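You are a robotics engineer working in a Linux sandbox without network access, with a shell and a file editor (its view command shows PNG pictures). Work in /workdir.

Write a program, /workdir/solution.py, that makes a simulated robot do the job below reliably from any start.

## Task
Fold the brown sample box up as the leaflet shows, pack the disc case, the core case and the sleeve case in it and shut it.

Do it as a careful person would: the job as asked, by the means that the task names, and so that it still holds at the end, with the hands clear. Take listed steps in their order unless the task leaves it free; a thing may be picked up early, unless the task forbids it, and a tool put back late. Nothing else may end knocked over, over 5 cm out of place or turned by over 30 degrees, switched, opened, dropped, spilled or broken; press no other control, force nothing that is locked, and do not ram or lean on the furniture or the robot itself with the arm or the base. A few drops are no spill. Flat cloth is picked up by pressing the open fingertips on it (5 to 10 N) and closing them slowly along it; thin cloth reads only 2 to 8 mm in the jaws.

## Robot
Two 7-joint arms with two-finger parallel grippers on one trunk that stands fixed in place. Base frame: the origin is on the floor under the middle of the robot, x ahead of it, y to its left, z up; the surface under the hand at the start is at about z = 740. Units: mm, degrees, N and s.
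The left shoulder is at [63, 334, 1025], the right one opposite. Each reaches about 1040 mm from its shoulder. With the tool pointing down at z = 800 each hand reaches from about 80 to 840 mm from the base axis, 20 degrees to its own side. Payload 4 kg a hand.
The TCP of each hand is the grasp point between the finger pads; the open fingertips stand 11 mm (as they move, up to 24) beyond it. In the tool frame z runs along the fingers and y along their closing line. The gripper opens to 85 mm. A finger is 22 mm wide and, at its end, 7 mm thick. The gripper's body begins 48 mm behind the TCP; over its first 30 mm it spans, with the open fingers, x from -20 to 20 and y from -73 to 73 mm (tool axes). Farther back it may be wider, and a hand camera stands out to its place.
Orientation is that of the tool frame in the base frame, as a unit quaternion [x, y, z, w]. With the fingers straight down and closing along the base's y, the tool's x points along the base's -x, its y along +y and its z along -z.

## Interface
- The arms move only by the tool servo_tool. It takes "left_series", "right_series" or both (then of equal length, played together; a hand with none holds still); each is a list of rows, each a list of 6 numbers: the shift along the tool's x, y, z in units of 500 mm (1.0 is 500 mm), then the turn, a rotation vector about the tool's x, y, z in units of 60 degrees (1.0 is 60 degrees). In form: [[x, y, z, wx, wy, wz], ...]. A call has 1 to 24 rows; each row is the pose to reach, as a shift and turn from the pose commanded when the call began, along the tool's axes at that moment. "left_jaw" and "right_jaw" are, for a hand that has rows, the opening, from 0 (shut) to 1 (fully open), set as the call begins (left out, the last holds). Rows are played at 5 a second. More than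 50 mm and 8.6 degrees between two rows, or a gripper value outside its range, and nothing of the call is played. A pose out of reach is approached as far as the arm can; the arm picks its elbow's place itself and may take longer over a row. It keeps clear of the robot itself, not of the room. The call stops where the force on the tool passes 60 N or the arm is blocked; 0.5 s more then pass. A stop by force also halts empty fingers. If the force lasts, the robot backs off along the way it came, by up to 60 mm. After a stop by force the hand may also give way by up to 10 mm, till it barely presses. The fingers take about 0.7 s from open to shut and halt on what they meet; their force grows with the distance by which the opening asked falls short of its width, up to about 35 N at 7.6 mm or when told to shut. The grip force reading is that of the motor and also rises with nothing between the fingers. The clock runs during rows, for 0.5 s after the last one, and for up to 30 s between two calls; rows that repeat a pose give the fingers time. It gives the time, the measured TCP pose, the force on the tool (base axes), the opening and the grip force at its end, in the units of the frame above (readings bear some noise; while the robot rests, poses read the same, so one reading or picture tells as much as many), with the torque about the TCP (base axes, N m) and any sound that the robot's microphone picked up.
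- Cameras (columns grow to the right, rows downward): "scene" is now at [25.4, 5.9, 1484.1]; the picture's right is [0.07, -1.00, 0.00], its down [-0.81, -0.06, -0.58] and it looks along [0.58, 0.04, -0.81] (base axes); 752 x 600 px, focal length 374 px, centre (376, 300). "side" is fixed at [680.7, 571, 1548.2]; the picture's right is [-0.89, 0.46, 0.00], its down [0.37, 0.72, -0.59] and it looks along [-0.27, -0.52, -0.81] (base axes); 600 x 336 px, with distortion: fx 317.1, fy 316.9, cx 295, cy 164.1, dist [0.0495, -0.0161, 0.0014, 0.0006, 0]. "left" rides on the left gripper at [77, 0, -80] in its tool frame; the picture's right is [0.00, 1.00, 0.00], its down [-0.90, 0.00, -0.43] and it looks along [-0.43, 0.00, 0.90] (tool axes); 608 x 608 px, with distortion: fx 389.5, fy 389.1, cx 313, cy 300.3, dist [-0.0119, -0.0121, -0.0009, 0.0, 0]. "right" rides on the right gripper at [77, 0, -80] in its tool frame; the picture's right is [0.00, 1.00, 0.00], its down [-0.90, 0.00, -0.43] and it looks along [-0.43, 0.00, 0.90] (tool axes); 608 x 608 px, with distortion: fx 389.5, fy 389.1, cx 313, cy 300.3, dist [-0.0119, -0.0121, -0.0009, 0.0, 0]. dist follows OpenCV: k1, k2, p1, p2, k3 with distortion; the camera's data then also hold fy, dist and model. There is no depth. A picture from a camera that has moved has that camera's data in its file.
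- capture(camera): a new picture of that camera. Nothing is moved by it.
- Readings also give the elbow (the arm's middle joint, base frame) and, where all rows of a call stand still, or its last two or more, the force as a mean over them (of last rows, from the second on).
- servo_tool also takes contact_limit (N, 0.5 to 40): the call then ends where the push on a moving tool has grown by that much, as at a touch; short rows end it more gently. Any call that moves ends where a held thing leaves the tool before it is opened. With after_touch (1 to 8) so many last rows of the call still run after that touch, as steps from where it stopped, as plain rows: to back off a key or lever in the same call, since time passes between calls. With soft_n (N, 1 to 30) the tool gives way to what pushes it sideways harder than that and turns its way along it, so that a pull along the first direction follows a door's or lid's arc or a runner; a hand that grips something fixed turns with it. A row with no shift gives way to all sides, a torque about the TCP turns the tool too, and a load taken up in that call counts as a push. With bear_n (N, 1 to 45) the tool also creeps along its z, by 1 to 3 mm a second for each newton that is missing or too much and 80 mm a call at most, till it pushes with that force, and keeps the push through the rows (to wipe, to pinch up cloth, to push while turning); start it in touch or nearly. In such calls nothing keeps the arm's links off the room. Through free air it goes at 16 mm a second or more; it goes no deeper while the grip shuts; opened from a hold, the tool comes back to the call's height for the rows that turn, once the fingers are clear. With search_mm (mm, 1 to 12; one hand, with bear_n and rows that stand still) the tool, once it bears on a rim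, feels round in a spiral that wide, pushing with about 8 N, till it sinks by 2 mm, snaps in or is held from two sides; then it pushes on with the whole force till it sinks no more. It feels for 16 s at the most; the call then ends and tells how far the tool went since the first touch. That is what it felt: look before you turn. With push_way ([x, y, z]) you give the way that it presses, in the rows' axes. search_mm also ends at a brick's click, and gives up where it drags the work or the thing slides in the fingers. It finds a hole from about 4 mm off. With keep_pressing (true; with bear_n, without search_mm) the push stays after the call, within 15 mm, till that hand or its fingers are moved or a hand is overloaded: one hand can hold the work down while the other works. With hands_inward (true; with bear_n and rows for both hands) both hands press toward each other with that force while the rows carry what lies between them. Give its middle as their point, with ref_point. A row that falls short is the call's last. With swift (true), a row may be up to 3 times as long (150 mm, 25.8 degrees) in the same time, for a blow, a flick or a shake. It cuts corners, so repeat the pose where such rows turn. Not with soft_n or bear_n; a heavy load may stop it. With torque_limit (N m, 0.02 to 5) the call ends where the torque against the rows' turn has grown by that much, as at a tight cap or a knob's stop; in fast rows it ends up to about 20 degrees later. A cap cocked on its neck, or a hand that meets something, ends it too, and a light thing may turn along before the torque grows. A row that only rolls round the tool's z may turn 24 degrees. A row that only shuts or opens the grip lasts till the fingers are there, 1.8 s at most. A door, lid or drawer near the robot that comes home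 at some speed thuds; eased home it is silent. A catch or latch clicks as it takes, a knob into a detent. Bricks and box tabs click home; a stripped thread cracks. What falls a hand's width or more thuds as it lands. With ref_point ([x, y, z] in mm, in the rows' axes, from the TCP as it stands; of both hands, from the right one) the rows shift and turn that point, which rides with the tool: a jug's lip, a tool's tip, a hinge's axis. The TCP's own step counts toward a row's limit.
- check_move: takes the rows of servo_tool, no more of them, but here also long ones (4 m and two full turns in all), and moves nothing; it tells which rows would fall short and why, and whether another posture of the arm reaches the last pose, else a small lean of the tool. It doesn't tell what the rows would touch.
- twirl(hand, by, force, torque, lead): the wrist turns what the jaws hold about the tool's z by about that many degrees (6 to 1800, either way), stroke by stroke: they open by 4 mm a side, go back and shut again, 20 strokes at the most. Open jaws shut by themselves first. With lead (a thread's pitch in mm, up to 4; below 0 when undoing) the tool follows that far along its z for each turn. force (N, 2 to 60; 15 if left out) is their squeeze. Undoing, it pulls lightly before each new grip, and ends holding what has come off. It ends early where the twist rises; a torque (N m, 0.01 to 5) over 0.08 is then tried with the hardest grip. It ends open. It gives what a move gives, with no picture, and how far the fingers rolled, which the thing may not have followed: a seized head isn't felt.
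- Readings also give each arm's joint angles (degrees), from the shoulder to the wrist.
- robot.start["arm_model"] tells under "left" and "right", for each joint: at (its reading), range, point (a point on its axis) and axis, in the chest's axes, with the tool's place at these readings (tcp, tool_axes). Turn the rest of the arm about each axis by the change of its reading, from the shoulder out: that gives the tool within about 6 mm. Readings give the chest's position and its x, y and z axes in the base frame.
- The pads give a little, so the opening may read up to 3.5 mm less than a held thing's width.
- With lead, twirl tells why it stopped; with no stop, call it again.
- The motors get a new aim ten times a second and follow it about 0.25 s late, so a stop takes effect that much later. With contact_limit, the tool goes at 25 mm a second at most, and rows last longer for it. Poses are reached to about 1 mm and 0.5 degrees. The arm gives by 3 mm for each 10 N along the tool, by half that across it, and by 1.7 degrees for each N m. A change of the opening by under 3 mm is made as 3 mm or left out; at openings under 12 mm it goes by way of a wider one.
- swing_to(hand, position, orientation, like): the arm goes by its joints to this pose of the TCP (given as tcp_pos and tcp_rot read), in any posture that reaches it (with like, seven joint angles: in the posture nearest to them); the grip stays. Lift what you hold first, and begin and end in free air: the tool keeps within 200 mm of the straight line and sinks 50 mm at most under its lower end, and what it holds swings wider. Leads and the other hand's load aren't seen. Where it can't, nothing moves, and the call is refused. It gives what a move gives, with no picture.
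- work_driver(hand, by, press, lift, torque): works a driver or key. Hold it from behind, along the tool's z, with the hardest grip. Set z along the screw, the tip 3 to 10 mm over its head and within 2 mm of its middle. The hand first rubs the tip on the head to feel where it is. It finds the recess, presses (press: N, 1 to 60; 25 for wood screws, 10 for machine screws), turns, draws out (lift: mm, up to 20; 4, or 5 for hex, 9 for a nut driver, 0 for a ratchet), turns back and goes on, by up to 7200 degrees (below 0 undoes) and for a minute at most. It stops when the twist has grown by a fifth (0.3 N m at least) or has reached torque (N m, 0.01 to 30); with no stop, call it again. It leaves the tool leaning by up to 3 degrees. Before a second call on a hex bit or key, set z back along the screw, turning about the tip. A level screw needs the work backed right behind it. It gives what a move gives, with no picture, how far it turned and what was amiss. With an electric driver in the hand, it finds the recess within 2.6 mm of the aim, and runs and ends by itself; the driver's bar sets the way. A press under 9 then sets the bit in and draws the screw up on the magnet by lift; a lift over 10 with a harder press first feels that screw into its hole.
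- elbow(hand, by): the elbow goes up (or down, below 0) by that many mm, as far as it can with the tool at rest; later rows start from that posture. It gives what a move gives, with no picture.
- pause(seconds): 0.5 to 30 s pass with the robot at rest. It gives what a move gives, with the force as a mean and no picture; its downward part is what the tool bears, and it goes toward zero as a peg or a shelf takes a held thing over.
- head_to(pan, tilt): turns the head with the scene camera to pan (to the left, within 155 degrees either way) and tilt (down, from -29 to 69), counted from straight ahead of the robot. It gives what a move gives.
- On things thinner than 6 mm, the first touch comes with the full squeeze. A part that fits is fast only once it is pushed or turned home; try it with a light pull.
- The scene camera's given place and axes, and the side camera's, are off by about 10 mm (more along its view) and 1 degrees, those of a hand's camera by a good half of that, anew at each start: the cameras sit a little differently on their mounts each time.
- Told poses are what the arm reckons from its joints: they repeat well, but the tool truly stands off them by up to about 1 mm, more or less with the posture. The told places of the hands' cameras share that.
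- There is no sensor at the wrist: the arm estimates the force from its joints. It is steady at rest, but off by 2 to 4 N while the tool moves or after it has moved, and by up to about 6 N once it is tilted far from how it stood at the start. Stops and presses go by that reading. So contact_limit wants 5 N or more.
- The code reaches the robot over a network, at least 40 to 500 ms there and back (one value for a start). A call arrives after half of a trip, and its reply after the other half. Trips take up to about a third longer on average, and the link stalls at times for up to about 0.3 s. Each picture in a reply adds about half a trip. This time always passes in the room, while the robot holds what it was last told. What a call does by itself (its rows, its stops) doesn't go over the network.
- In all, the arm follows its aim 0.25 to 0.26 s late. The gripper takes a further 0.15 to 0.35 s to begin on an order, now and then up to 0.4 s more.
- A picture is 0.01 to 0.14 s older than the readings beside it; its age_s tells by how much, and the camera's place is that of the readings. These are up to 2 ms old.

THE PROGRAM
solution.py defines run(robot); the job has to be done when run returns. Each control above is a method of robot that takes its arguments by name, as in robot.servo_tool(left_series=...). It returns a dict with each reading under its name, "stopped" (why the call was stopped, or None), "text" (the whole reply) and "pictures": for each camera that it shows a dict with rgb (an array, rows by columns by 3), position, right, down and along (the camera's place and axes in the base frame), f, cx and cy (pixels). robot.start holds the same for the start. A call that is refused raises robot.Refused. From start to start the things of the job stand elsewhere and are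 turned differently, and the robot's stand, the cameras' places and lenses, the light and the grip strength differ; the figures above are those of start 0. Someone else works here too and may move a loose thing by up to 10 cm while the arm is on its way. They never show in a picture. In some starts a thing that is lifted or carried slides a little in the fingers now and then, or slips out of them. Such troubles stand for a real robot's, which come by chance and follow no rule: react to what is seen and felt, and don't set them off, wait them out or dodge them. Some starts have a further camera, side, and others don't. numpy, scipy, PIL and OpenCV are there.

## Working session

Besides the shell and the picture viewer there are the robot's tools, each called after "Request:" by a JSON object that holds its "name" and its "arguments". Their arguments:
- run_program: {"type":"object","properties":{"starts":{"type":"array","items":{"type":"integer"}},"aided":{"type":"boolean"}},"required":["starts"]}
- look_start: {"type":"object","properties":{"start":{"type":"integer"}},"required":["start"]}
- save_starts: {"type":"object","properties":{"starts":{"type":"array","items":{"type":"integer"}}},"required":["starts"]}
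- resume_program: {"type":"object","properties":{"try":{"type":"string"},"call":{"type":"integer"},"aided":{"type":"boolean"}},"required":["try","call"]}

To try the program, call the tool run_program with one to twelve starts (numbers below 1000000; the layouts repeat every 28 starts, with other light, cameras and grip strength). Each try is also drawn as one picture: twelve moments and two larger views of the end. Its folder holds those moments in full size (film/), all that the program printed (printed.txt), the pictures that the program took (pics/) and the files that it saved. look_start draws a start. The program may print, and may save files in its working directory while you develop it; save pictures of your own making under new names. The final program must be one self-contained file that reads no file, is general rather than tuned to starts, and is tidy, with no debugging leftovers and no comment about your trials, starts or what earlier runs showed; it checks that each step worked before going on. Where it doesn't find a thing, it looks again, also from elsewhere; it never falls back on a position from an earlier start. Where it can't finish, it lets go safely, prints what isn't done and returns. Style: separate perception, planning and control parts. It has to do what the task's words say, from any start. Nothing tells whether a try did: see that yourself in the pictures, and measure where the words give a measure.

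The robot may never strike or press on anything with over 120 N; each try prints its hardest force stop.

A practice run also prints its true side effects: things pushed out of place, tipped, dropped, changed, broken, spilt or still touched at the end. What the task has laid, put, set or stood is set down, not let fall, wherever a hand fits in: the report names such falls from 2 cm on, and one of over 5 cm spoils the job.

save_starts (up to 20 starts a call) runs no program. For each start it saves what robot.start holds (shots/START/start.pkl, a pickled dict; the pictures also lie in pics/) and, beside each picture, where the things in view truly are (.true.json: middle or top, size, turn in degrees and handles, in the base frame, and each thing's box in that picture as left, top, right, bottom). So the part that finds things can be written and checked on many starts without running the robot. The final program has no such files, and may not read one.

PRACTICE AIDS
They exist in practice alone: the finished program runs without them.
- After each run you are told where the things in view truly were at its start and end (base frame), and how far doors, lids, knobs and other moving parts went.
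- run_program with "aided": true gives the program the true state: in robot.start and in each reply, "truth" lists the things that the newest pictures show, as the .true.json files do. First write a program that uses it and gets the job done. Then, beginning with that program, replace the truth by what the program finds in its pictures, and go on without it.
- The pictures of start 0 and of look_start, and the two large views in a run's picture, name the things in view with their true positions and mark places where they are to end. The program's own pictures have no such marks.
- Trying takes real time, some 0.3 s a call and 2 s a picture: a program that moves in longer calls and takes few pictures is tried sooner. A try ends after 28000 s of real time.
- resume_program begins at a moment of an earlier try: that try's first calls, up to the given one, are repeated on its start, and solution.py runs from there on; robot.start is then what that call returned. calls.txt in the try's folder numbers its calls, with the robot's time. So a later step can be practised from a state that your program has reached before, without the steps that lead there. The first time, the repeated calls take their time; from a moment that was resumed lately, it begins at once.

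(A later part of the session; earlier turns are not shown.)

View /tmp/a.png

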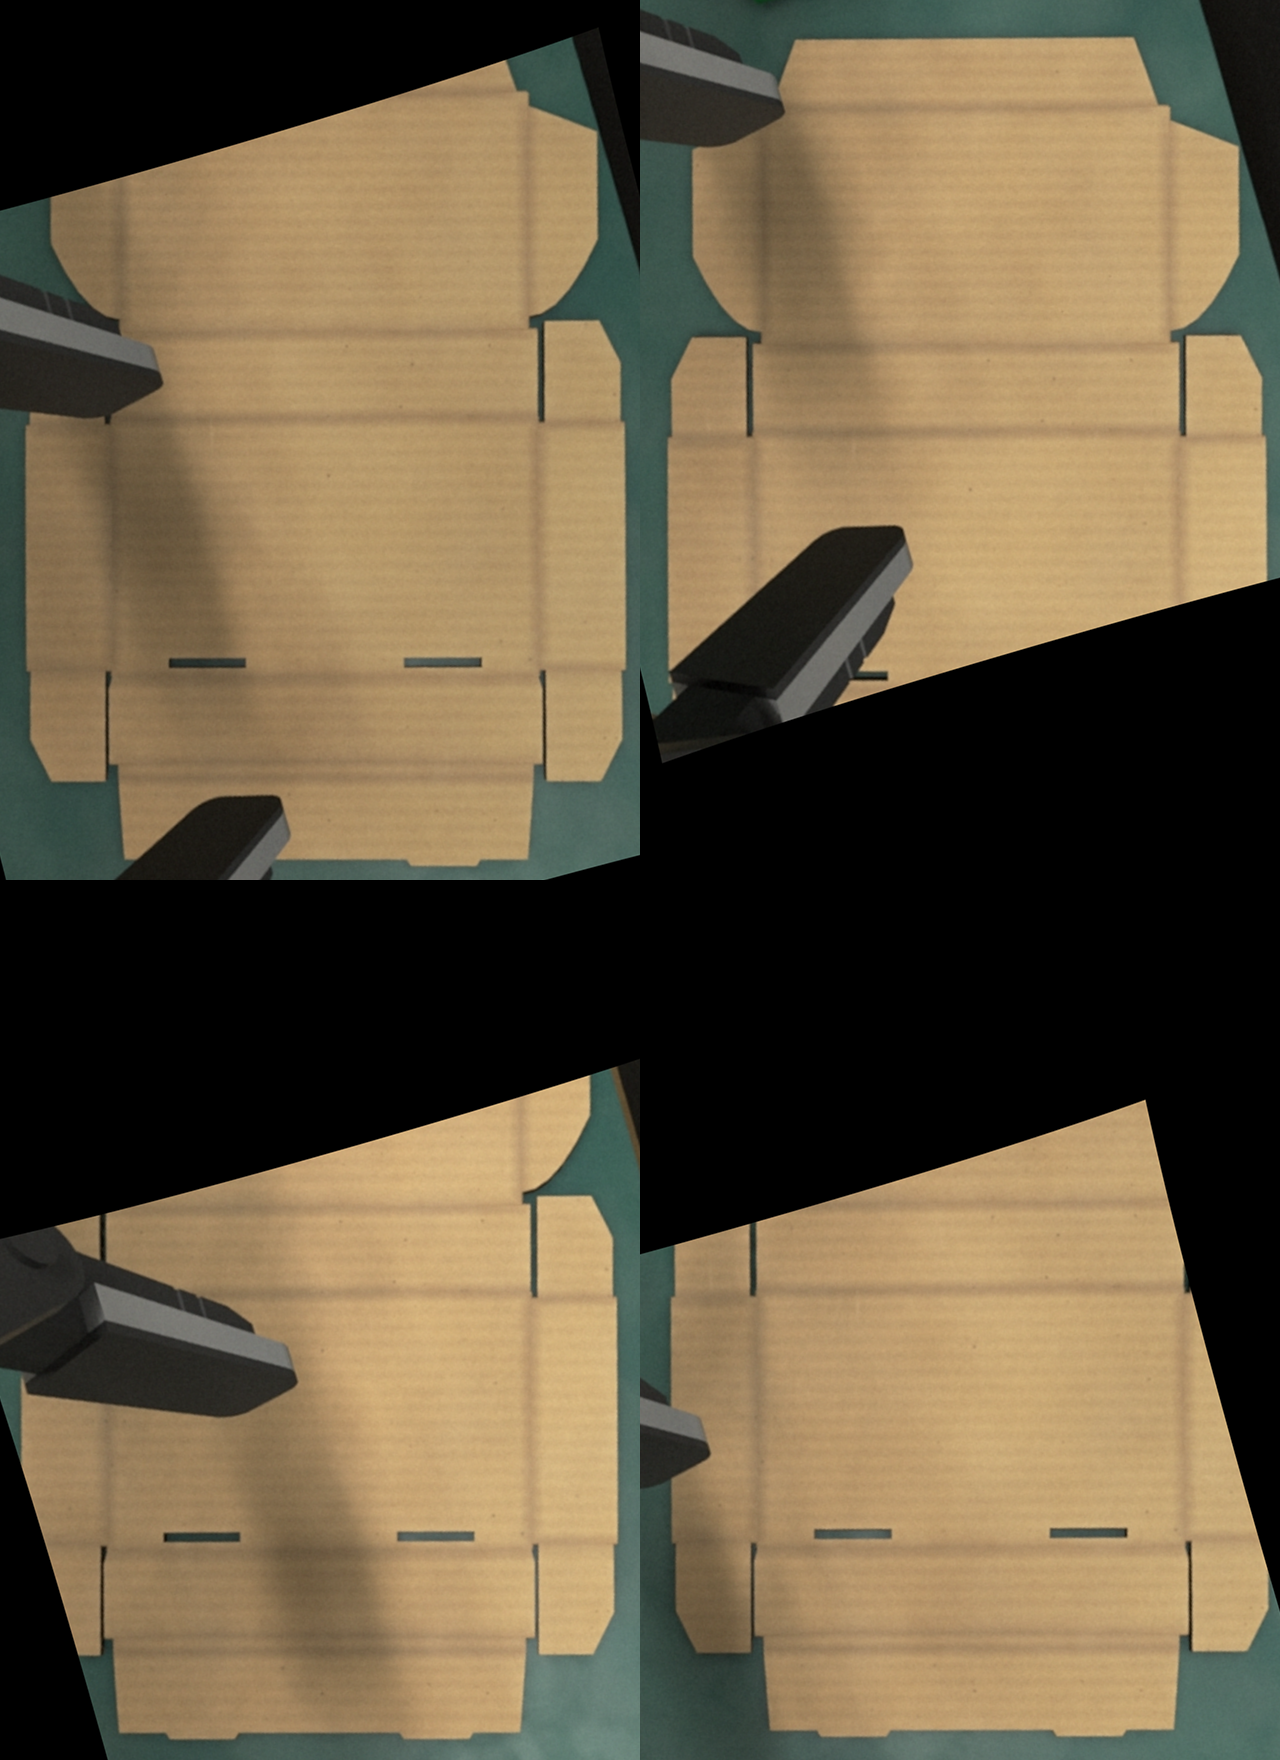

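```bash
cd /workdir; cat > dev/lib1.py <<'E'
import numpy as np, cv2, json, pickle
from scipy.spatial.transform import Rotation as Rot, Slerp
np.set_printoptions(precision=1,suppress=True,linewidth=160)
H=('left','right')
def unit(v):
    v=np.asarray(v,float); return v/np.linalg.norm(v)
def frame(z,x):
    z=unit(z); x=np.asarray(x,float); x=unit(x-z*(x@z)); return np.column_stack([x,np.cross(z,x),z])
def rot(axis,deg): return Rot.from_rotvec(unit(axis)*deg,degrees=True).as_matrix()
def T(p,R):
    M=np.eye(4); M[:3,:3]=R; M[:3,3]=p; return M
def rv(R): return Rot.from_matrix(R).as_rotvec(degrees=True)
def lerp(A,B,t):
    return T(A[:3,3]+(B[:3,3]-A[:3,3])*t, A[:3,:3]@Rot.from_rotvec(rv(A[:3,:3].T@B[:3,:3])*t,degrees=True).as_matrix())
def lookpose(target,along,dist,xhint):
    along=unit(along); C=frame(along,xhint)
    R=C@rot([0,1,0],25.5)
    cam=np.array(target)-along*dist
    return T(cam-R@np.array([77,0,-80.]),R)
class Bot:
    def __init__(s,robot):
        s.r=robot; s.last=robot.start; s.cmd={h:s.meas(h) for h in H}
    def meas(s,h):
        return T(s.last[h+'_tcp_pos'],Rot.from_quat(s.last[h+'_tcp_rot']).as_matrix())
    def force(s,h): return np.array(s.last[h+'_contact_force'])
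    def play(s,rows,jaw={},**kw):
        n=len(list(rows.values())[0])
        for i in range(0,n,24):
            a={}
            for h,L in rows.items():
                I=np.linalg.inv(s.cmd[h]); a[h+'_series']=[list((I@M)[:3,3]/500)+list(rv((I@M)[:3,:3])/60) for M in L[i:i+24]]
                if h in jaw: a[h+'_jaw']=float(np.clip(jaw[h]/85,0,1))
            s.last=s.r.servo_tool(**a,**kw)
            for h,L in rows.items(): s.cmd[h]=L[i:i+24][-1]
            if s.last['stopped'] or 'bear_n' in kw:
                for h in rows: s.cmd[h]=s.meas(h)
            if s.last['stopped']:
                if 'contact_limit' not in kw: print('STOPPED',s.last['stopped'])
                break
        return s.last
    def move(s,step=40,ang=8,jaw={},hold=0,opts={},**paths):
        paths={h:([p] if isinstance(p,np.ndarray) else list(p)) for h,p in paths.items()}
        cur={h:s.cmd[h] for h in paths}; rows={h:[] for h in paths}
        for k in range(len(list(paths.values())[0])):
            n=1
            for h in paths:
                A,B=cur[h],paths[h][k]
                n=max(n,int(np.ceil(np.linalg.norm(A[:3,3]-B[:3,3])/step)),int(np.ceil(np.linalg.norm(rv(A[:3,:3].T@B[:3,:3]))/ang)))
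            for h in paths:
                rows[h]+=[lerp(cur[h],paths[h][k],(i+1)/n) for i in range(n)]; cur[h]=paths[h][k]
        for h in paths: rows[h]+=[rows[h][-1]]*hold
        return s.play(rows,jaw,**opts)
    def do(s,name,**kw):
        r=getattr(s.r,name)(**kw)
        if 'left_tcp_pos' in r: s.last=r
        return r
    def rep(s,h,tag='',B=None):
        M=s.meas(h); B=np.eye(4) if B is None else B; I=np.linalg.inv(B)
        print(tag,h,'t',s.last['time'],'pos',(I@M)[:3,3],'err',I[:3,:3]@(M-s.cmd[h])[:3,3],'rerr',I[:3,:3]@rv(M[:3,:3]@s.cmd[h][:3,:3].T),'F',I[:3,:3]@s.force(h),'open',s.last[h+'_opening'],s.last['stopped'])
    def truth(s,cams=('scene',),show=True):
        th={}
        for c in cams:
            r=s.r.capture(camera=c)
            for t in things(r): th[t['name'].replace('brown sample box','').strip() or 'box']=t
        if show: print('   TRUTH',{k:t['now'] for k,t in th.items() if 'now' in t and abs(t['now'])>0.5}, [th['box'][k] for k in ('centre','yaw','tilt')] if 'box' in th else None)
        return th
def things(r):
    t=r['truth']
    return t['things'] if isinstance(t,dict) else t
def boxframe(t): return T([t['centre'][0],t['centre'][1],740],rot([0,0,1],t['yaw']))
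E
cat > dev/e2.py <<'E'
def run(robot):
    b=Bot(robot)
    print(type(robot.start['truth']))
    th=b.truth(); B=boxframe(th['box'])
    # right hand shown to the left camera
    P=np.array([450,-60,900.])
    for R,name in ((frame([0,0,-1],[-1,0,0]),'a'),(frame([0,0,-1],[0,1,0]),'b')):
        b.move(right=T(P,R),jaw={'right':85}); b.rep('right')
        b.move(left=lookpose(P+[0,0,50],[0,-1,0],260,[0,0,-1])); b.rep('left')
        robot.capture(camera='left')
        b.move(right=T(P,R),jaw={'right':0},hold=6); b.rep('right')
        robot.capture(camera='left')
    robot.capture(camera='right')
    b.move(left=lookpose(P+[0,0,-10],[0,-1,0],140,[0,0,-1])); b.rep('left')
    robot.capture(camera='left')
    b.move(right=T(P,frame([0,0,-1],[-1,0,0])),hold=2); b.rep('right')
    robot.capture(camera='left')
    b.move(left=T([450,250,950],frame([0,0,-1],[-1,0,0])))
    R=frame([0,0,-1],[0,1,0])
    for xy in ([165,0],[60,0]):
        b.move(right=B@T(xy+[60],R)); b.rep('right','above',B)
        b.move(right=B@T(xy+[35],R),hold=3); b.rep('right','above',B)
        r=b.move(right=B@T(xy+[10],R),step=2,opts=dict(contact_limit=6)); b.rep('right','touch',B)
        print(r['text'])
        b.move(right=b.cmd['right'],hold=3); b.rep('right','still',B)
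        for k in range(4):
            b.move(right=T([0,0,-1],np.eye(3))@b.cmd['right'],hold=3); b.rep('right','down',B)
        for k in range(7):
            b.move(right=T([0,0,1],np.eye(3))@b.cmd['right'],hold=3); b.rep('right','up',B)
        b.move(right=B@T(xy+[60],R))
E
cat dev/lib1.py dev/e2.py > solution.py
```

```text
(no output)
```

Request:
{"name": "run_program", "arguments": {"starts": [26], "aided": true}}

```text
start 26: the program ran to its end; ended at 81 s after 49 calls; force stops 0; side effects: none; picture: runs/005_start26/film.png
truly, at the start (base frame, mm): brown sample box middle [442.0, -42.0, 741.0], turned -84.0 degrees; disc case middle [516.0, 255.0, 750.0], turned -74.0 degrees; brown sample box inside top [444.0, -42.0, 743.0], turned -84.0 degrees; core case middle [458.0, 419.0, 750.0], turned 169.0 degrees; sleeve case middle [307.0, -285.0, 750.0], turned -147.0 degrees; brown sample box right back ear middle [536.0, -155.0, 741.0], turned to 0.0 degrees (shut 90.0, open 0.0); brown sample box right side middle [455.0, -164.0, 741.0], turned to 0.0 degrees (shut 90.0, open 0.0); brown sample box right lid wing middle [615.0, -137.0, 741.0], turned to 0.0 degrees (shut 90.0, open 0.0); brown sample box back wall middle [524.0, -34.0, 741.0], turned to -0.0 degrees (shut 90.0, open 0.0); brown sample box lid middle [601.0, -25.0, 741.0], turned to -0.0 degrees (shut 90.0, open 0.0); brown sample box right front ear middle [372.0, -172.0, 741.0], turned to -0.0 degrees (shut 90.0, open 0.0); brown sample box left back ear middle [511.0, 88.0, 741.0], turned to 0.0 degrees (shut 90.0, open 0.0); brown sample box left side middle [429.0, 79.0, 741.0], turned to 0.0 degrees (shut 90.0, open 0.0); brown sample box front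 wall middle [360.0, -51.0, 741.0], turned to -0.0 degrees (shut 90.0, open 0.0); brown sample box left lid wing middle [591.0, 86.0, 741.0], turned to 0.0 degrees (shut 90.0, open 0.0); brown sample box lid flap middle [673.0, -18.0, 741.0], turned to 0.0 degrees (shut 90.0, open 0.0)
truly, at the end (base frame, mm): brown sample box middle [442.0, -42.0, 741.0], turned -84.0 degrees; disc case middle [516.0, 255.0, 750.0], turned -74.0 degrees; brown sample box inside top [444.0, -42.0, 743.0], turned -84.0 degrees; core case middle [458.0, 419.0, 750.0], turned 169.0 degrees; sleeve case middle [307.0, -285.0, 750.0], turned -147.0 degrees; brown sample box right side middle [455.0, -164.0, 742.0], turned to 0.0 degrees (shut 90.0, open 0.0); brown sample box back wall middle [524.0, -34.0, 742.0], turned to 0.0 degrees (shut 90.0, open 0.0); brown sample box right back ear middle [536.0, -155.0, 742.0], turned to 0.0 degrees (shut 90.0, open 0.0); brown sample box front wall middle [360.0, -51.0, 742.0], turned to 0.0 degrees (shut 90.0, open 0.0); brown sample box right front ear middle [372.0, -172.0, 742.0], turned to 0.0 degrees (shut 90.0, open 0.0); brown sample box wall top middle [337.0, -53.0, 742.0], turned to -0.0 degrees (shut 90.0, open 0.0); brown sample box inner wall middle [313.0, -56.0, 742.0], turned to -0.0 degrees (shut 90.0, open 0.0); brown sample box right lid wing middle [615.0, -137.0, 742.0], turned to 0.0 degrees (shut 90.0, open 0.0); brown sample box lid middle [601.0, -25.0, 742.0], turned to -0.0 degrees (shut 90.0, open 0.0); brown sample box left side middle [429.0, 79.0, 742.0], turned to 0.0 degrees (shut 90.0, open 0.0); brown sample box left back ear middle [511.0, 88.0, 742.0], turned to 0.0 degrees (shut 90.0, open 0.0)
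truly, parts that move: brown sample box right back ear turns from 90 (shut) to 0 (open) degrees: 0 at the start, 0 to 0 on the way, 0 at the end; brown sample box right side turns from 90 (shut) to 0 (open) degrees: 0 at the start, 0 to 0 on the way, 0 at the end; brown sample box right lid wing turns from 90 (shut) to 0 (open) degrees: 0 at the start, 0 to 0 on the way, 0 at the end; brown sample box back wall turns from 90 (shut) to 0 (open) degrees: -0 at the start, -0 to -0 on the way, 0 at the end; brown sample box lid turns from 90 (shut) to 0 (open) degrees: -0 at the start, -0 to -0 on the way, -0 at the end; brown sample box right front ear turns from 90 (shut) to 0 (open) degrees: -0 at the start, -0 to -0 on the way, 0 at the end; brown sample box left back ear turns from 90 (shut) to 0 (open) degrees: 0 at the start, 0 to 0 on the way, 0 at the end; brown sample box left side turns from 90 (shut) to 0 (open) degrees: 0 at the start, 0 to 0 on the way, 0 at the end
touch right t 61.4 pos [59.8  0.4 26.9] err [0. 0. 0.] rerr [0. 0. 0.] F [-1.7 -0.   1.2] open 0.0 stopped in row 7 (right hand): the force on the tool changed by as much as was asked; the commanded pose now lies on the row's line, as far along as the tool got
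time: 61.4
left_tcp_pos: [420.1, 347.6, 1022.1]
left_tcp_rot: [-0.069, 0.996, 0.042, -0.044]
left_contact_force: [0.5, -0.5, -0.2]
left_torque: [0.08, 0.16, -0.09]
left_opening: 85.2
left_gripper_force: 0.1
left_joint angles: [-46.0, 55.9, -106.8, 95.4, 51.4, 107.3, 113.4]
left_elbow: [290.1, 588.0, 1265.9]
right_tcp_pos: [448.6, -101.4, 766.9]
right_tcp_rot: [0.999, 0.052, 0.001, -0.001]
right_contact_force: [-0.2, 1.7, 1.2]
right_torque: [-0.27, -0.01, 0.1]
right_opening: 0.0
right_gripper_force: 11.4
right_joint angles: [38.2, 41.7, 11.8, 105.8, -14.2, 33.8, -11.5]
right_elbow: [284.0, -161.1, 1337.8]
right joints allow a turn about the tool's z of: [210.0, -260.0]
chest position: [-0.0, -0.1, 1024.9]
chest axes: [[1.0, 0.0, 0.0], [0.0, 1.0, 0.0], [0.0, 0.0, 1.0]]
head pan, tilt: [0.2, 61.2]
stopped in row 7 (right hand): the force on the tool changed by as much as was asked; the commanded pose now lies on the row's line, as far along as the tool got
still right t 62.9 pos [59.8  0.4 26.9] err [0. 0. 0.] rerr [0. 0. 0.] F [-2.   0.2  0.9] open 0.0 None
down right t 64.5 pos [59.8  0.4 26.9] err [0. 0. 1.] rerr [0. 0. 0.] F [-1.5 -0.2  3.1] open 0.0 None
down right t 66.0 pos [59.8  0.4 26.8] err [0.  0.  1.9] rerr [0. 0. 0.] F [-1.3 -0.9  5.3] open 0.0 None
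down right t 67.6 pos [59.8  0.4 26.8] err [0.  0.  2.9] rerr [0. 0. 0.] F [-1.  -1.3  7.4] open 0.0 None
down right t 69.1 pos [59.8  0.4 26.7] err [0.  0.  3.8] rerr [0. 0. 0.] F [-0.7 -1.8  9.5] open 0.0 None
up right t 70.6 pos [59.8  0.4 26.8] err [0.  0.  2.9] rerr [0. 0. 0.] F [-1.  -1.4  7.6] open 0.0 None
up right t 72.1 pos [59.7  0.4 26.8] err [-0.1  0.   1.9] rerr [0. 0. 0.] F [-1.2 -0.9  5.5] open 0.0 None
up right t 73.7 pos [59.7  0.4 26.9] err [-0.1  0.   1. ] rerr [0. 0. 0.] F [-1.7 -0.4  3.5] open 0.0 None
up right t 75.3 pos [59.7  0.4 26.9] err [-0.1  0.   0. ] rerr [0. 0. 0.] F [-1.8  0.3  0.9] open 0.0 None
up right t 76.8 pos [59.6  0.5 27.7] err [-0.2  0.1 -0.2] rerr [0. 0. 0.] F [-1.9 -0.1  0.3] open 0.0 None
up right t 78.3 pos [59.7  0.4 28.9] err [-0.1  0.   0. ] rerr [0. 0. 0.] F [-1.8 -0.3 -0.7] open 0.0 None
up right t 79.9 pos [59.8  0.4 29.7] err [ 0.   0.  -0.2] rerr [0. 0. 0.] F [-1.9  0.5 -0.4] open 0.0 None
```

```bash
cd /workdir; grep -E "^(<| ?right| ?left|above|touch|still|down|up|   T)" runs/005_start26/printed.txt | grep -v "^left_\|^right_" | cut -c1-170 | head -28; cat > dev/mont.py <<'E'
import sys,glob
from PIL import Image
def mont(fs,out,cols=3,size=None,rot=0,crop=None):
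    ims=[Image.open(f).convert('RGB') for f in fs]
    if rot: ims=[i.rotate(rot) for i in ims]
    if crop: ims=[i.crop(crop) for i in ims]
    if size: ims=[i.resize((size,int(size*i.height/i.width)),Image.LANCZOS) for i in ims]
    w=max(i.width for i in ims); h=max(i.height for i in ims)
    W=Image.new('RGB',(w*cols,h*((len(ims)+cols-1)//cols)))
    for k,i in enumerate(ims): W.paste(i,((k%cols)*w,(k//cols)*h))
    W.save(out)
E
python3 -c "
import sys; sys.path.insert(0,'dev')
from mont import *
fs=sorted(glob.glob('runs/005_start26/pics/*_left.png'))[1:]; print(fs)
mont(fs,'/tmp/a.png',3,rot=180)"
```

```text
<class 'list'>
   TRUTH {} [[442.0, -42.0, 741.0], -84.0, 0]
 right t 1.8 pos [450.2 -60.  899.7] err [ 0.2  0.  -0.3] rerr [-0.2 -0.1  0. ] F [0.5 1.1 0.3] open 85.2 None
 left t 6.3 pos [454.8 107.  988.1] err [ 4.8 12.4  3. ] rerr [4.7 5.1 7.6] F [ 0.3  0.8 -0.2] open 85.2 None
 right t 9.8 pos [450.2 -60.  900. ] err [0.2 0.  0. ] rerr [0. 0. 0.] F [ 0.2  1.3 -0.2] open 0.0 None
 right t 13.3 pos [450.  -59.7 900.1] err [0.  0.3 0.1] rerr [-0.2 -0.   0.1] F [0.7 0.9 0.2] open 85.2 None
 left t 14.2 pos [454.5 107.1 988.6] err [ 4.5 12.5  3.5] rerr [4.8 4.9 7.5] F [1.3 1.1 0.1] open 85.2 None
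 right t 17.7 pos [449.9 -59.5 900.1] err [-0.1  0.5  0.1] rerr [0.  0.2 0.2] F [ 0.7  0.9 -0.1] open 0.0 None
 left t 19.5 pos [455.1  78.1 972.4] err [  5.1 103.5  47.3] rerr [4.5 4.9 7.9] F [1.4 0.3 0.2] open 85.2 None
 right t 23.4 pos [449.9 -60.  900.1] err [-0.1  0.   0.1] rerr [ 0.3 -0.1 -0.3] F [1.  0.4 1.1] open 0.0 None
above right t 32.6 pos [165.4   0.3  59.9] err [ 0.4  0.3 -0.1] rerr [ 0.1  0.1 -0. ] F [-1.5  0.1  1.3] open 0.0 None
above right t 34.1 pos [164.6  -0.2  34.6] err [-0.4 -0.2 -0.4] rerr [ 0.   0.1 -0. ] F [-1.6 -0.2  0.4] open 0.0 None
touch right t 36.6 pos [165.2  -0.3  23.7] err [0. 0. 0.] rerr [0. 0. 0.] F [-1.2 -1.1  1.5] open 0.0 stopped in row 9 (right hand): the force on the tool changed by as m
right joints allow a turn about the tool's z of: [230.0, -250.0]
still right t 38.2 pos [164.9  -0.1  23.7] err [-0.3  0.1  0. ] rerr [ 0.1 -0.  -0. ] F [-1.5 -1.   0.9] open 0.0 None
down right t 39.7 pos [164.9  -0.1  23.7] err [-0.3  0.1  1. ] rerr [0. 0. 0.] F [-1.5 -1.6  3.3] open 0.0 None
down right t 41.2 pos [164.9  -0.1  23.6] err [-0.3  0.1  1.9] rerr [0. 0. 0.] F [-1.2 -1.9  5.5] open 0.0 None
down right t 42.8 pos [164.9  -0.1  23.6] err [-0.3  0.1  2.9] rerr [0. 0. 0.] F [-1.2 -2.5  7.7] open 0.0 None
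down right t 44.3 pos [164.9  -0.1  23.6] err [-0.3  0.1  3.9] rerr [0. 0. 0.] F [-0.9 -3.1  9.9] open 0.0 None
up right t 45.9 pos [164.9  -0.1  23.6] err [-0.3  0.1  2.9] rerr [0. 0. 0.] F [-1.1 -2.5  7.7] open 0.0 None
up right t 47.5 pos [164.9  -0.1  23.6] err [-0.3  0.1  1.9] rerr [0. 0. 0.] F [-1.2 -2.   5.6] open 0.0 None
up right t 49.0 pos [164.9  -0.1  23.7] err [-0.3  0.1  1. ] rerr [0. 0. 0.] F [-1.4 -1.4  3.5] open 0.0 None
up right t 50.5 pos [164.9  -0.1  23.7] err [-0.3  0.1  0. ] rerr [ 0.1 -0.  -0. ] F [-1.6 -0.9  0.7] open 0.0 None
up right t 52.1 pos [164.9  -0.1  24.7] err [-0.3  0.1  0. ] rerr [ 0.1 -0.  -0. ] F [-0.8 -1.1  0.7] open 0.0 None
up right t 53.6 pos [164.8  -0.2  25.8] err [-0.4  0.   0.1] rerr [ 0.1 -0.  -0. ] F [-0.6 -1.1  0.5] open 0.0 None
up right t 55.2 pos [165.   -0.1  27. ] err [-0.2  0.1  0.3] rerr [ 0.1 -0.  -0. ] F [-0.7 -0.8  0.9] open 0.0 None
above right t 57.7 pos [59.3  0.1 59.5] err [-0.7  0.1 -0.5] rerr [-0. -0. -0.] F [-0.2 -0.2  0.3] open 0.0 None
above right t 59.2 pos [60.2  0.6 34.8] err [ 0.2  0.6 -0.2] rerr [ 0.1  0.1 -0. ] F [-1.  -1.4  0.1] open 0.0 None
['runs/005_start26/pics/005_left.png', 'runs/005_start26/pics/007_left.png', 'runs/005_start26/pics/011_left.png', 'runs/005_start26/pics/013_left.png', 'runs/005_start26/pics/017_left.png', 'runs/005_start26/pics/019_left.png']
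```

View /tmp/a.png

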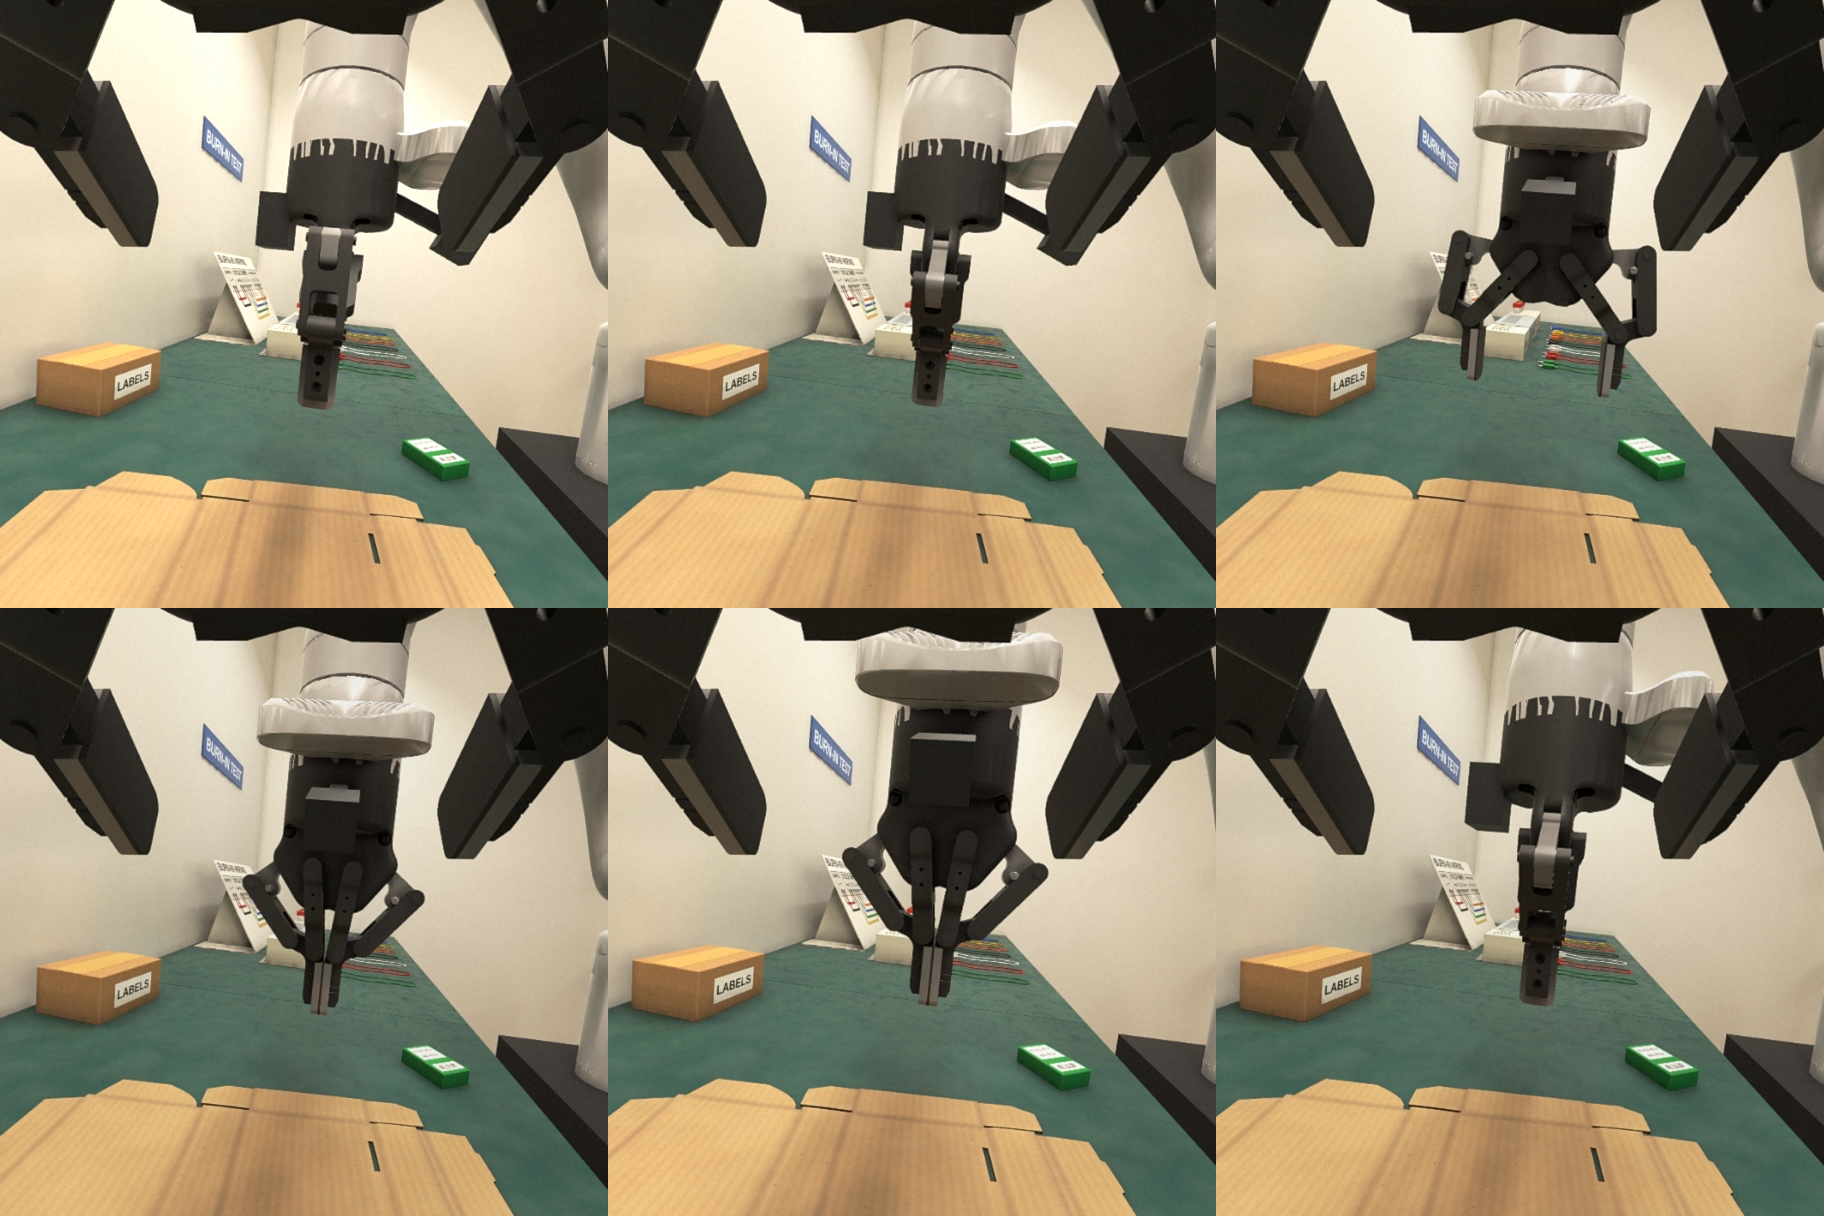

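```bash
cd /workdir; cat >> dev/lib1.py <<'E'
TIP=23.7
def tip(p,z,x):
    R=frame(z,x); return T(np.array(p,float)-TIP*R[:,2],R)
def sh(v): return T(v,np.eye(3))
def sind(a): return np.sin(np.radians(a))
def cosd(a): return np.cos(np.radians(a))
E
cat > dev/e3.py <<'E'
def run(robot):
    b=Bot(robot)
    th=b.truth(); B=boxframe(th['box'])
    zl=[sind(20),0,-cosd(20)]
    L=lambda z: B@tip([-30,0,z],zl,[0,-1,0])
    Rr=lambda x,z,t=0: B@tip([x,0,z],[-sind(t),0,-cosd(t)],[0,-1,0])
    b.move(left=L(40),right=Rr(152,40),jaw={'left':0,'right':0},hold=3); b.rep('left','',B); b.rep('right','',B)
    b.move(left=L(-5),step=3,opts=dict(contact_limit=6)); b.rep('left','touch',B)
    b.move(left=sh([0,0,-7])@b.cmd['left'],hold=2); b.rep('left','press',B)
    b.move(right=Rr(152,-5),step=3,opts=dict(contact_limit=6)); b.rep('right','touch',B)
    z0=b.meas('right')[2,3]-740-TIP+0.5
    b.move(right=Rr(152,z0),hold=2); b.rep('right','',B)
    for x in (151,150,149,148,147):
        b.move(right=Rr(x+1,z0),hold=2); b.rep('right','in',B)
        if abs((B[:3,:3].T@b.force('right'))[0])>4.5: break
    r0=x+1-101.5-6.5
    for a in (3,6,10,15,20,30):
        b.move(right=Rr(101.5+6.5+r0*cosd(a),z0+r0*sind(a)*0.9),step=2,hold=2); b.rep('right','a%d'%a,B); b.truth()
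    def arc(a,r=30,t=0):
        return Rr(101.5+r*cosd(a)+1.5*sind(a)+6.5*cosd(t),1.5+r*sind(a)-1.5*cosd(a)+6.5*sind(t),t)
    for a in (45,60,75,90):
        b.move(right=arc(a,33),step=4,hold=2); b.rep('right','a%d'%a,B); b.truth()
    b.move(right=Rr(160,33),step=8,hold=2); b.rep('right','away',B); b.truth()
    b.do('pause',seconds=10); b.truth()
    b.move(right=[Rr(150,10),Rr(125,25),arc(90,25)],step=8,hold=2); b.rep('right','',B); b.truth()
    for x in (100,94,88):
        b.move(right=Rr(x,28),step=4,hold=2); b.rep('right','x%d'%x,B); b.truth()
        b.move(right=Rr(150,28),step=8,hold=2); b.rep('right','away',B); b.truth()
    b.do('pause',seconds=10); b.truth()
E
cat dev/lib1.py dev/e3.py > solution.py
```

```text
(no output)
```

Request:
{"name": "run_program", "arguments": {"starts": [26], "aided": true}}

```text
start 26: the program ran to its end; ended at 89 s after 51 calls; force stops 0; side effects: sam box is still touched; picture: runs/006_start26/film.png
truly, at the start (base frame, mm): brown sample box middle [442.0, -42.0, 741.0], turned -84.0 degrees; disc case middle [516.0, 255.0, 750.0], turned -74.0 degrees; brown sample box inside top [444.0, -42.0, 743.0], turned -84.0 degrees; core case middle [458.0, 419.0, 750.0], turned 169.0 degrees; sleeve case middle [307.0, -285.0, 750.0], turned -147.0 degrees; brown sample box right back ear middle [536.0, -155.0, 741.0], turned to 0.0 degrees (shut 90.0, open 0.0); brown sample box right side middle [455.0, -164.0, 741.0], turned to 0.0 degrees (shut 90.0, open 0.0); brown sample box right lid wing middle [615.0, -137.0, 741.0], turned to 0.0 degrees (shut 90.0, open 0.0); brown sample box back wall middle [524.0, -34.0, 741.0], turned to -0.0 degrees (shut 90.0, open 0.0); brown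 sample box lid middle [601.0, -25.0, 741.0], turned to -0.0 degrees (shut 90.0, open 0.0); brown sample box right front ear middle [372.0, -172.0, 741.0], turned to -0.0 degrees (shut 90.0, open 0.0); brown sample box left back ear middle [511.0, 88.0, 741.0], turned to 0.0 degrees (shut 90.0, open 0.0); brown sample box left side middle [429.0, 79.0, 741.0], turned to 0.0 degrees (shut 90.0, open 0.0); brown sample box front wall middle [360.0, -51.0, 741.0], turned to -0.0 degrees (shut 90.0, open 0.0); brown sample box left lid wing middle [591.0, 86.0, 741.0], turned to 0.0 degrees (shut 90.0, open 0.0); brown sample box lid flap middle [673.0, -18.0, 741.0], turned to 0.0 degrees (shut 90.0, open 0.0)
truly, at the end (base frame, mm): brown sample box middle [442.0, -42.0, 741.0], turned -84.0 degrees; disc case middle [516.0, 255.0, 750.0], turned -74.0 degrees; brown sample box inside top [444.0, -42.0, 743.0], turned -84.0 degrees; core case middle [458.0, 419.0, 750.0], turned 169.0 degrees; sleeve case middle [307.0, -285.0, 750.0], turned -147.0 degrees; brown sample box right side middle [455.0, -164.0, 742.0], turned to 0.3 degrees (shut 90.0, open 0.0); brown sample box left side middle [429.0, 79.0, 742.0], turned to 0.0 degrees (shut 90.0, open 0.0); brown sample box front wall middle [360.0, -51.0, 741.0], turned to -0.0 degrees (shut 90.0, open 0.0); brown sample box back wall middle [524.0, -34.0, 741.0], turned to 0.0 degrees (shut 90.0, open 0.0); brown sample box right back ear middle [536.0, -155.0, 742.0], turned to 0.0 degrees (shut 90.0, open 0.0); brown sample box right front ear middle [372.0, -172.0, 742.0], turned to -0.0 degrees (shut 90.0, open 0.0); brown sample box wall top middle [337.0, -53.0, 742.0], turned to -0.0 degrees (shut 90.0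, open 0.0); brown sample box left back ear middle [511.0, 88.0, 742.0], turned to 0.0 degrees (shut 90.0, open 0.0); brown sample box left front ear middle [346.0, 70.0, 742.0], turned to -0.0 degrees (shut 90.0, open 0.0); brown sample box inner wall middle [313.0, -56.0, 742.0], turned to -0.0 degrees (shut 90.0, open 0.0); brown sample box lid middle [601.0, -25.0, 741.0], turned to -0.0 degrees (shut 90.0, open 0.0)
truly, parts that move: brown sample box right back ear turns from 90 (shut) to 0 (open) degrees: 0 at the start, 0 to 0 on the way, 0 at the end; brown sample box right side turns from 90 (shut) to 0 (open) degrees: 0 at the start, 0 to 0.4 on the way, 0.3 at the end; brown sample box right lid wing turns from 90 (shut) to 0 (open) degrees: 0 at the start, 0 to 0 on the way, 0 at the end; brown sample box back wall turns from 90 (shut) to 0 (open) degrees: -0 at the start, -0 to -0 on the way, 0 at the end; brown sample box lid turns from 90 (shut) to 0 (open) degrees: -0 at the start, -0 to -0 on the way, -0 at the end; brown sample box right front ear turns from 90 (shut) to 0 (open) degrees: -0 at the start, -0 to -0 on the way, -0 at the end; brown sample box left back ear turns from 90 (shut) to 0 (open) degrees: 0 at the start, 0 to 0 on the way, 0 at the end; brown sample box left side turns from 90 (shut) to 0 (open) degrees: 0 at the start, 0 to 0 on the way, 0 at the end
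, -84.0, 0]
a15 right t 27.3 pos [147.3  -0.1  33.9] err [ 0.7 -0.1  0.5] rerr [ 0.2  0.1 -0. ] F [-0.3  0.1  0.3] open 0.0 None
   TRUTH {} [[442.0, -42.0, 741.0], -84.0, 0]
a20 right t 29.1 pos [146.   -0.2  36.4] err [ 0.4 -0.2 -0. ] rerr [ 0.2  0.1 -0. ] F [-1.1  0.8  0.1] open 0.0 None
   TRUTH {} [[442.0, -42.0, 741.0], -84.0, 0]
a30 right t 31.5 pos [143.2  -0.4  41.8] err [ 0.6 -0.4 -0.3] rerr [ 0.2  0.1 -0. ] F [-1.  -0.2 -0.2] open 0.0 None
   TRUTH {} [[442.0, -42.0, 741.0], -84.0, 0]
a45 right t 33.6 pos [132.9   0.3  47.3] err [ 0.5  0.3 -0.2] rerr [0.2 0.1 0.1] F [-0.8 -0.4  0.7] open 0.0 None
   TRUTH {} [[442.0, -42.0, 741.0], -84.0, 0]
a60 right t 35.6 pos [126.6   0.3  53.2] err [0.8 0.3 0.2] rerr [0.2 0.1 0.1] F [-1.  -0.7  1.2] open 0.0 None
   TRUTH {} [[442.0, -42.0, 741.0], -84.0, 0]
a75 right t 37.7 pos [118.9  -0.   57.4] err [ 1.  -0.   0.7] rerr [ 0.2  0.1 -0. ] F [ 0.4 -0.5  0.4] open 0.0 None
   TRUTH {} [[442.0, -42.0, 741.0], -84.0, 0]
a90 right t 39.8 pos [110.1  -0.   58.1] err [ 0.6 -0.  -0.1] rerr [0.2 0.1 0.1] F [ 1.2 -0.3  0.1] open 0.0 None
   TRUTH {} [[442.0, -42.0, 741.0], -84.0, 0]
away right t 42.7 pos [160.1   0.3  57.2] err [0.1 0.3 0.5] rerr [0.2 0.1 0.1] F [0.3 0.8 1. ] open 0.0 None
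   TRUTH {} [[442.0, -42.0, 741.0], -84.0, 0]
   TRUTH {} [[442.0, -42.0, 741.0], -84.0, 0]
 right t 57.4 pos [110.    0.2  50.3] err [0.5 0.2 0.1] rerr [ 0.2  0.1 -0. ] F [-0.8 -0.   1. ] open 0.0 None
   TRUTH {} [[442.0, -42.0, 741.0], -84.0, 0]
x100 right t 59.4 pos [100.1  -0.1  52.2] err [ 0.1 -0.1  0.5] rerr [0.2 0.1 0.1] F [-0.5 -0.8 -0.3] open 0.0 None
   TRUTH {} [[442.0, -42.0, 741.0], -84.0, 0]
away right t 62.3 pos [150.1   0.1  52.3] err [0.1 0.1 0.6] rerr [ 0.2  0.1 -0. ] F [-0.2 -0.9  0.4] open 0.0 None
   TRUTH {} [[442.0, -42.0, 741.0], -84.0, 0]
x94 right t 66.8 pos [94.4  0.2 51.8] err [0.4 0.2 0.1] rerr [0.2 0.1 0.1] F [-1.6 -0.3  1.2] open 0.0 None
   TRUTH {} [[442.0, -42.0, 741.0], -84.0, 0]
away right t 69.8 pos [150.3   0.1  51.6] err [ 0.3  0.1 -0.1] rerr [0.2 0.1 0.1] F [-1.7  1.1  1.6] open 0.0 None
   TRUTH {} [[442.0, -42.0, 741.0], -84.0, 0]
x88 right t 74.5 pos [88.9  0.  52.3] err [0.9 0.  0.6] rerr [ 0.2  0.1 -0. ] F [-0.5 -0.   0.3] open 0.0 None
   TRUTH {} [[442.0, -42.0, 741.0], -84.0, 0]
away right t 77.6 pos [150.3  -0.   51.5] err [ 0.3 -0.  -0.2] rerr [0.2 0.1 0.1] F [-2.1  0.3  0.4] open 0.0 None
   TRUTH {} [[442.0, -42.0, 741.0], -84.0, 0]
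   TRUTH {} [[442.0, -42.0, 741.0], -84.0, 0]
```

```bash
cd /workdir; cut -c1-150 $(ls -d runs/* | tail -1)/printed.txt
```

```text
   TRUTH {} [[442.0, -42.0, 741.0], -84.0, 0]
 left t 3.4 pos [-37.6  -0.1  62.6] err [ 0.5 -0.1  0.3] rerr [-0.  -0.2 -0.1] F [-2.2 -0.3  0.9] open 0.0 None
 right t 3.4 pos [151.6  -0.3  64.5] err [-0.4 -0.3  0.8] rerr [0.2 0.1 0.1] F [ 0.5 -1.   0.8] open 0.0 None
touch left t 7.1 pos [-38.2  -0.   26.8] err [0. 0. 0.] rerr [0. 0. 0.] F [-0.7 -0.9  3. ] open 0.0 stopped in row 15 (left hand): the force on the to
press left t 8.4 pos [-38.1   0.1  26.2] err [0.1 0.1 6.4] rerr [ 0.3 -0.1 -0.2] F [-4.2 -3.5 14.1] open 0.0 None
touch right t 12.4 pos [151.1  -0.3  23.6] err [0. 0. 0.] rerr [0. 0. 0.] F [ 0.3 -0.1  0.7] open 0.0 stopped in row 15 (right hand): the force on the
 right t 13.8 pos [152.4   0.4  23.9] err [ 0.4  0.4 -0.2] rerr [ 0.2  0.1 -0. ] F [ 0.2 -0.   0. ] open 0.0 None
in right t 15.1 pos [152.4   0.4  24. ] err [ 0.4  0.4 -0.1] rerr [ 0.2  0.1 -0. ] F [ 0.2 -0.1 -0.1] open 0.0 None
in right t 16.4 pos [151.4   0.6  23.8] err [ 0.4  0.6 -0.3] rerr [ 0.2  0.1 -0. ] F [ 0.1 -0.   0. ] open 0.0 None
in right t 17.8 pos [150.2   0.7  23.8] err [ 0.2  0.7 -0.3] rerr [ 0.2  0.1 -0. ] F [ 0.2 -0.5 -0.1] open 0.0 None
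in right t 19.1 pos [149.4  -0.3  23.8] err [ 0.4 -0.3 -0.3] rerr [ 0.2  0.1 -0. ] F [ 0.7 -0.1  0.4] open 0.0 None
in right t 20.4 pos [148.6  -0.1  24. ] err [ 0.6 -0.1 -0.1] rerr [ 0.2  0.1 -0. ] F [ 0.6 -0.1  0.5] open 0.0 None
a3 right t 21.8 pos [148.2  -0.1  25.9] err [ 0.3 -0.1 -0.1] rerr [ 0.2  0.1 -0. ] F [ 0.3 -0.3 -0.4] open 0.0 None
   TRUTH {} [[442.0, -42.0, 741.0], -84.0, 0]
a6 right t 23.5 pos [148.5  -0.2  28.1] err [ 0.7 -0.2  0.2] rerr [ 0.2  0.1 -0. ] F [ 0.2  0.1 -0.1] open 0.0 None
   TRUTH {} [[442.0, -42.0, 741.0], -84.0, 0]
a10 right t 25.4 pos [147.3   0.   30.1] err [-0.1  0.  -0.3] rerr [ 0.2  0.1 -0. ] F [-0.5  0.1 -0.4] open 0.0 None
   TRUTH {} [[442.0, -42.0, 741.0], -84.0, 0]
a15 right t 27.3 pos [147.3  -0.1  33.9] err [ 0.7 -0.1  0.5] rerr [ 0.2  0.1 -0. ] F [-0.3  0.1  0.3] open 0.0 None
   TRUTH {} [[442.0, -42.0, 741.0], -84.0, 0]
a20 right t 29.1 pos [146.   -0.2  36.4] err [ 0.4 -0.2 -0. ] rerr [ 0.2  0.1 -0. ] F [-1.1  0.8  0.1] open 0.0 None
   TRUTH {} [[442.0, -42.0, 741.0], -84.0, 0]
a30 right t 31.5 pos [143.2  -0.4  41.8] err [ 0.6 -0.4 -0.3] rerr [ 0.2  0.1 -0. ] F [-1.  -0.2 -0.2] open 0.0 None
   TRUTH {} [[442.0, -42.0, 741.0], -84.0, 0]
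a45 right t 33.6 pos [132.9   0.3  47.3] err [ 0.5  0.3 -0.2] rerr [0.2 0.1 0.1] F [-0.8 -0.4  0.7] open 0.0 None
   TRUTH {} [[442.0, -42.0, 741.0], -84.0, 0]
a60 right t 35.6 pos [126.6   0.3  53.2] err [0.8 0.3 0.2] rerr [0.2 0.1 0.1] F [-1.  -0.7  1.2] open 0.0 None
   TRUTH {} [[442.0, -42.0, 741.0], -84.0, 0]
a75 right t 37.7 pos [118.9  -0.   57.4] err [ 1.  -0.   0.7] rerr [ 0.2  0.1 -0. ] F [ 0.4 -0.5  0.4] open 0.0 None
   TRUTH {} [[442.0, -42.0, 741.0], -84.0, 0]
a90 right t 39.8 pos [110.1  -0.   58.1] err [ 0.6 -0.  -0.1] rerr [0.2 0.1 0.1] F [ 1.2 -0.3  0.1] open 0.0 None
   TRUTH {} [[442.0, -42.0, 741.0], -84.0, 0]
away right t 42.7 pos [160.1   0.3  57.2] err [0.1 0.3 0.5] rerr [0.2 0.1 0.1] F [0.3 0.8 1. ] open 0.0 None
   TRUTH {} [[442.0, -42.0, 741.0], -84.0, 0]
   TRUTH {} [[442.0, -42.0, 741.0], -84.0, 0]
 right t 57.4 pos [110.    0.2  50.3] err [0.5 0.2 0.1] rerr [ 0.2  0.1 -0. ] F [-0.8 -0.   1. ] open 0.0 None
   TRUTH {} [[442.0, -42.0, 741.0], -84.0, 0]
x100 right t 59.4 pos [100.1  -0.1  52.2] err [ 0.1 -0.1  0.5] rerr [0.2 0.1 0.1] F [-0.5 -0.8 -0.3] open 0.0 None
   TRUTH {} [[442.0, -42.0, 741.0], -84.0, 0]
away right t 62.3 pos [150.1   0.1  52.3] err [0.1 0.1 0.6] rerr [ 0.2  0.1 -0. ] F [-0.2 -0.9  0.4] open 0.0 None
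   TRUTH {} [[442.0, -42.0, 741.0], -84.0, 0]
x94 right t 66.8 pos [94.4  0.2 51.8] err [0.4 0.2 0.1] rerr [0.2 0.1 0.1] F [-1.6 -0.3  1.2] open 0.0 None
   TRUTH {} [[442.0, -42.0, 741.0], -84.0, 0]
away right t 69.8 pos [150.3   0.1  51.6] err [ 0.3  0.1 -0.1] rerr [0.2 0.1 0.1] F [-1.7  1.1  1.6] open 0.0 None
   TRUTH {} [[442.0, -42.0, 741.0], -84.0, 0]
x88 right t 74.5 pos [88.9  0.  52.3] err [0.9 0.  0.6] rerr [ 0.2  0.1 -0. ] F [-0.5 -0.   0.3] open 0.0 None
   TRUTH {} [[442.0, -42.0, 741.0], -84.0, 0]
away right t 77.6 pos [150.3  -0.   51.5] err [ 0.3 -0.  -0.2] rerr [0.2 0.1 0.1] F [-2.1  0.3  0.4] open 0.0 None
   TRUTH {} [[442.0, -42.0, 741.0], -84.0, 0]
   TRUTH {} [[442.0, -42.0, 741.0], -84.0, 0]
```

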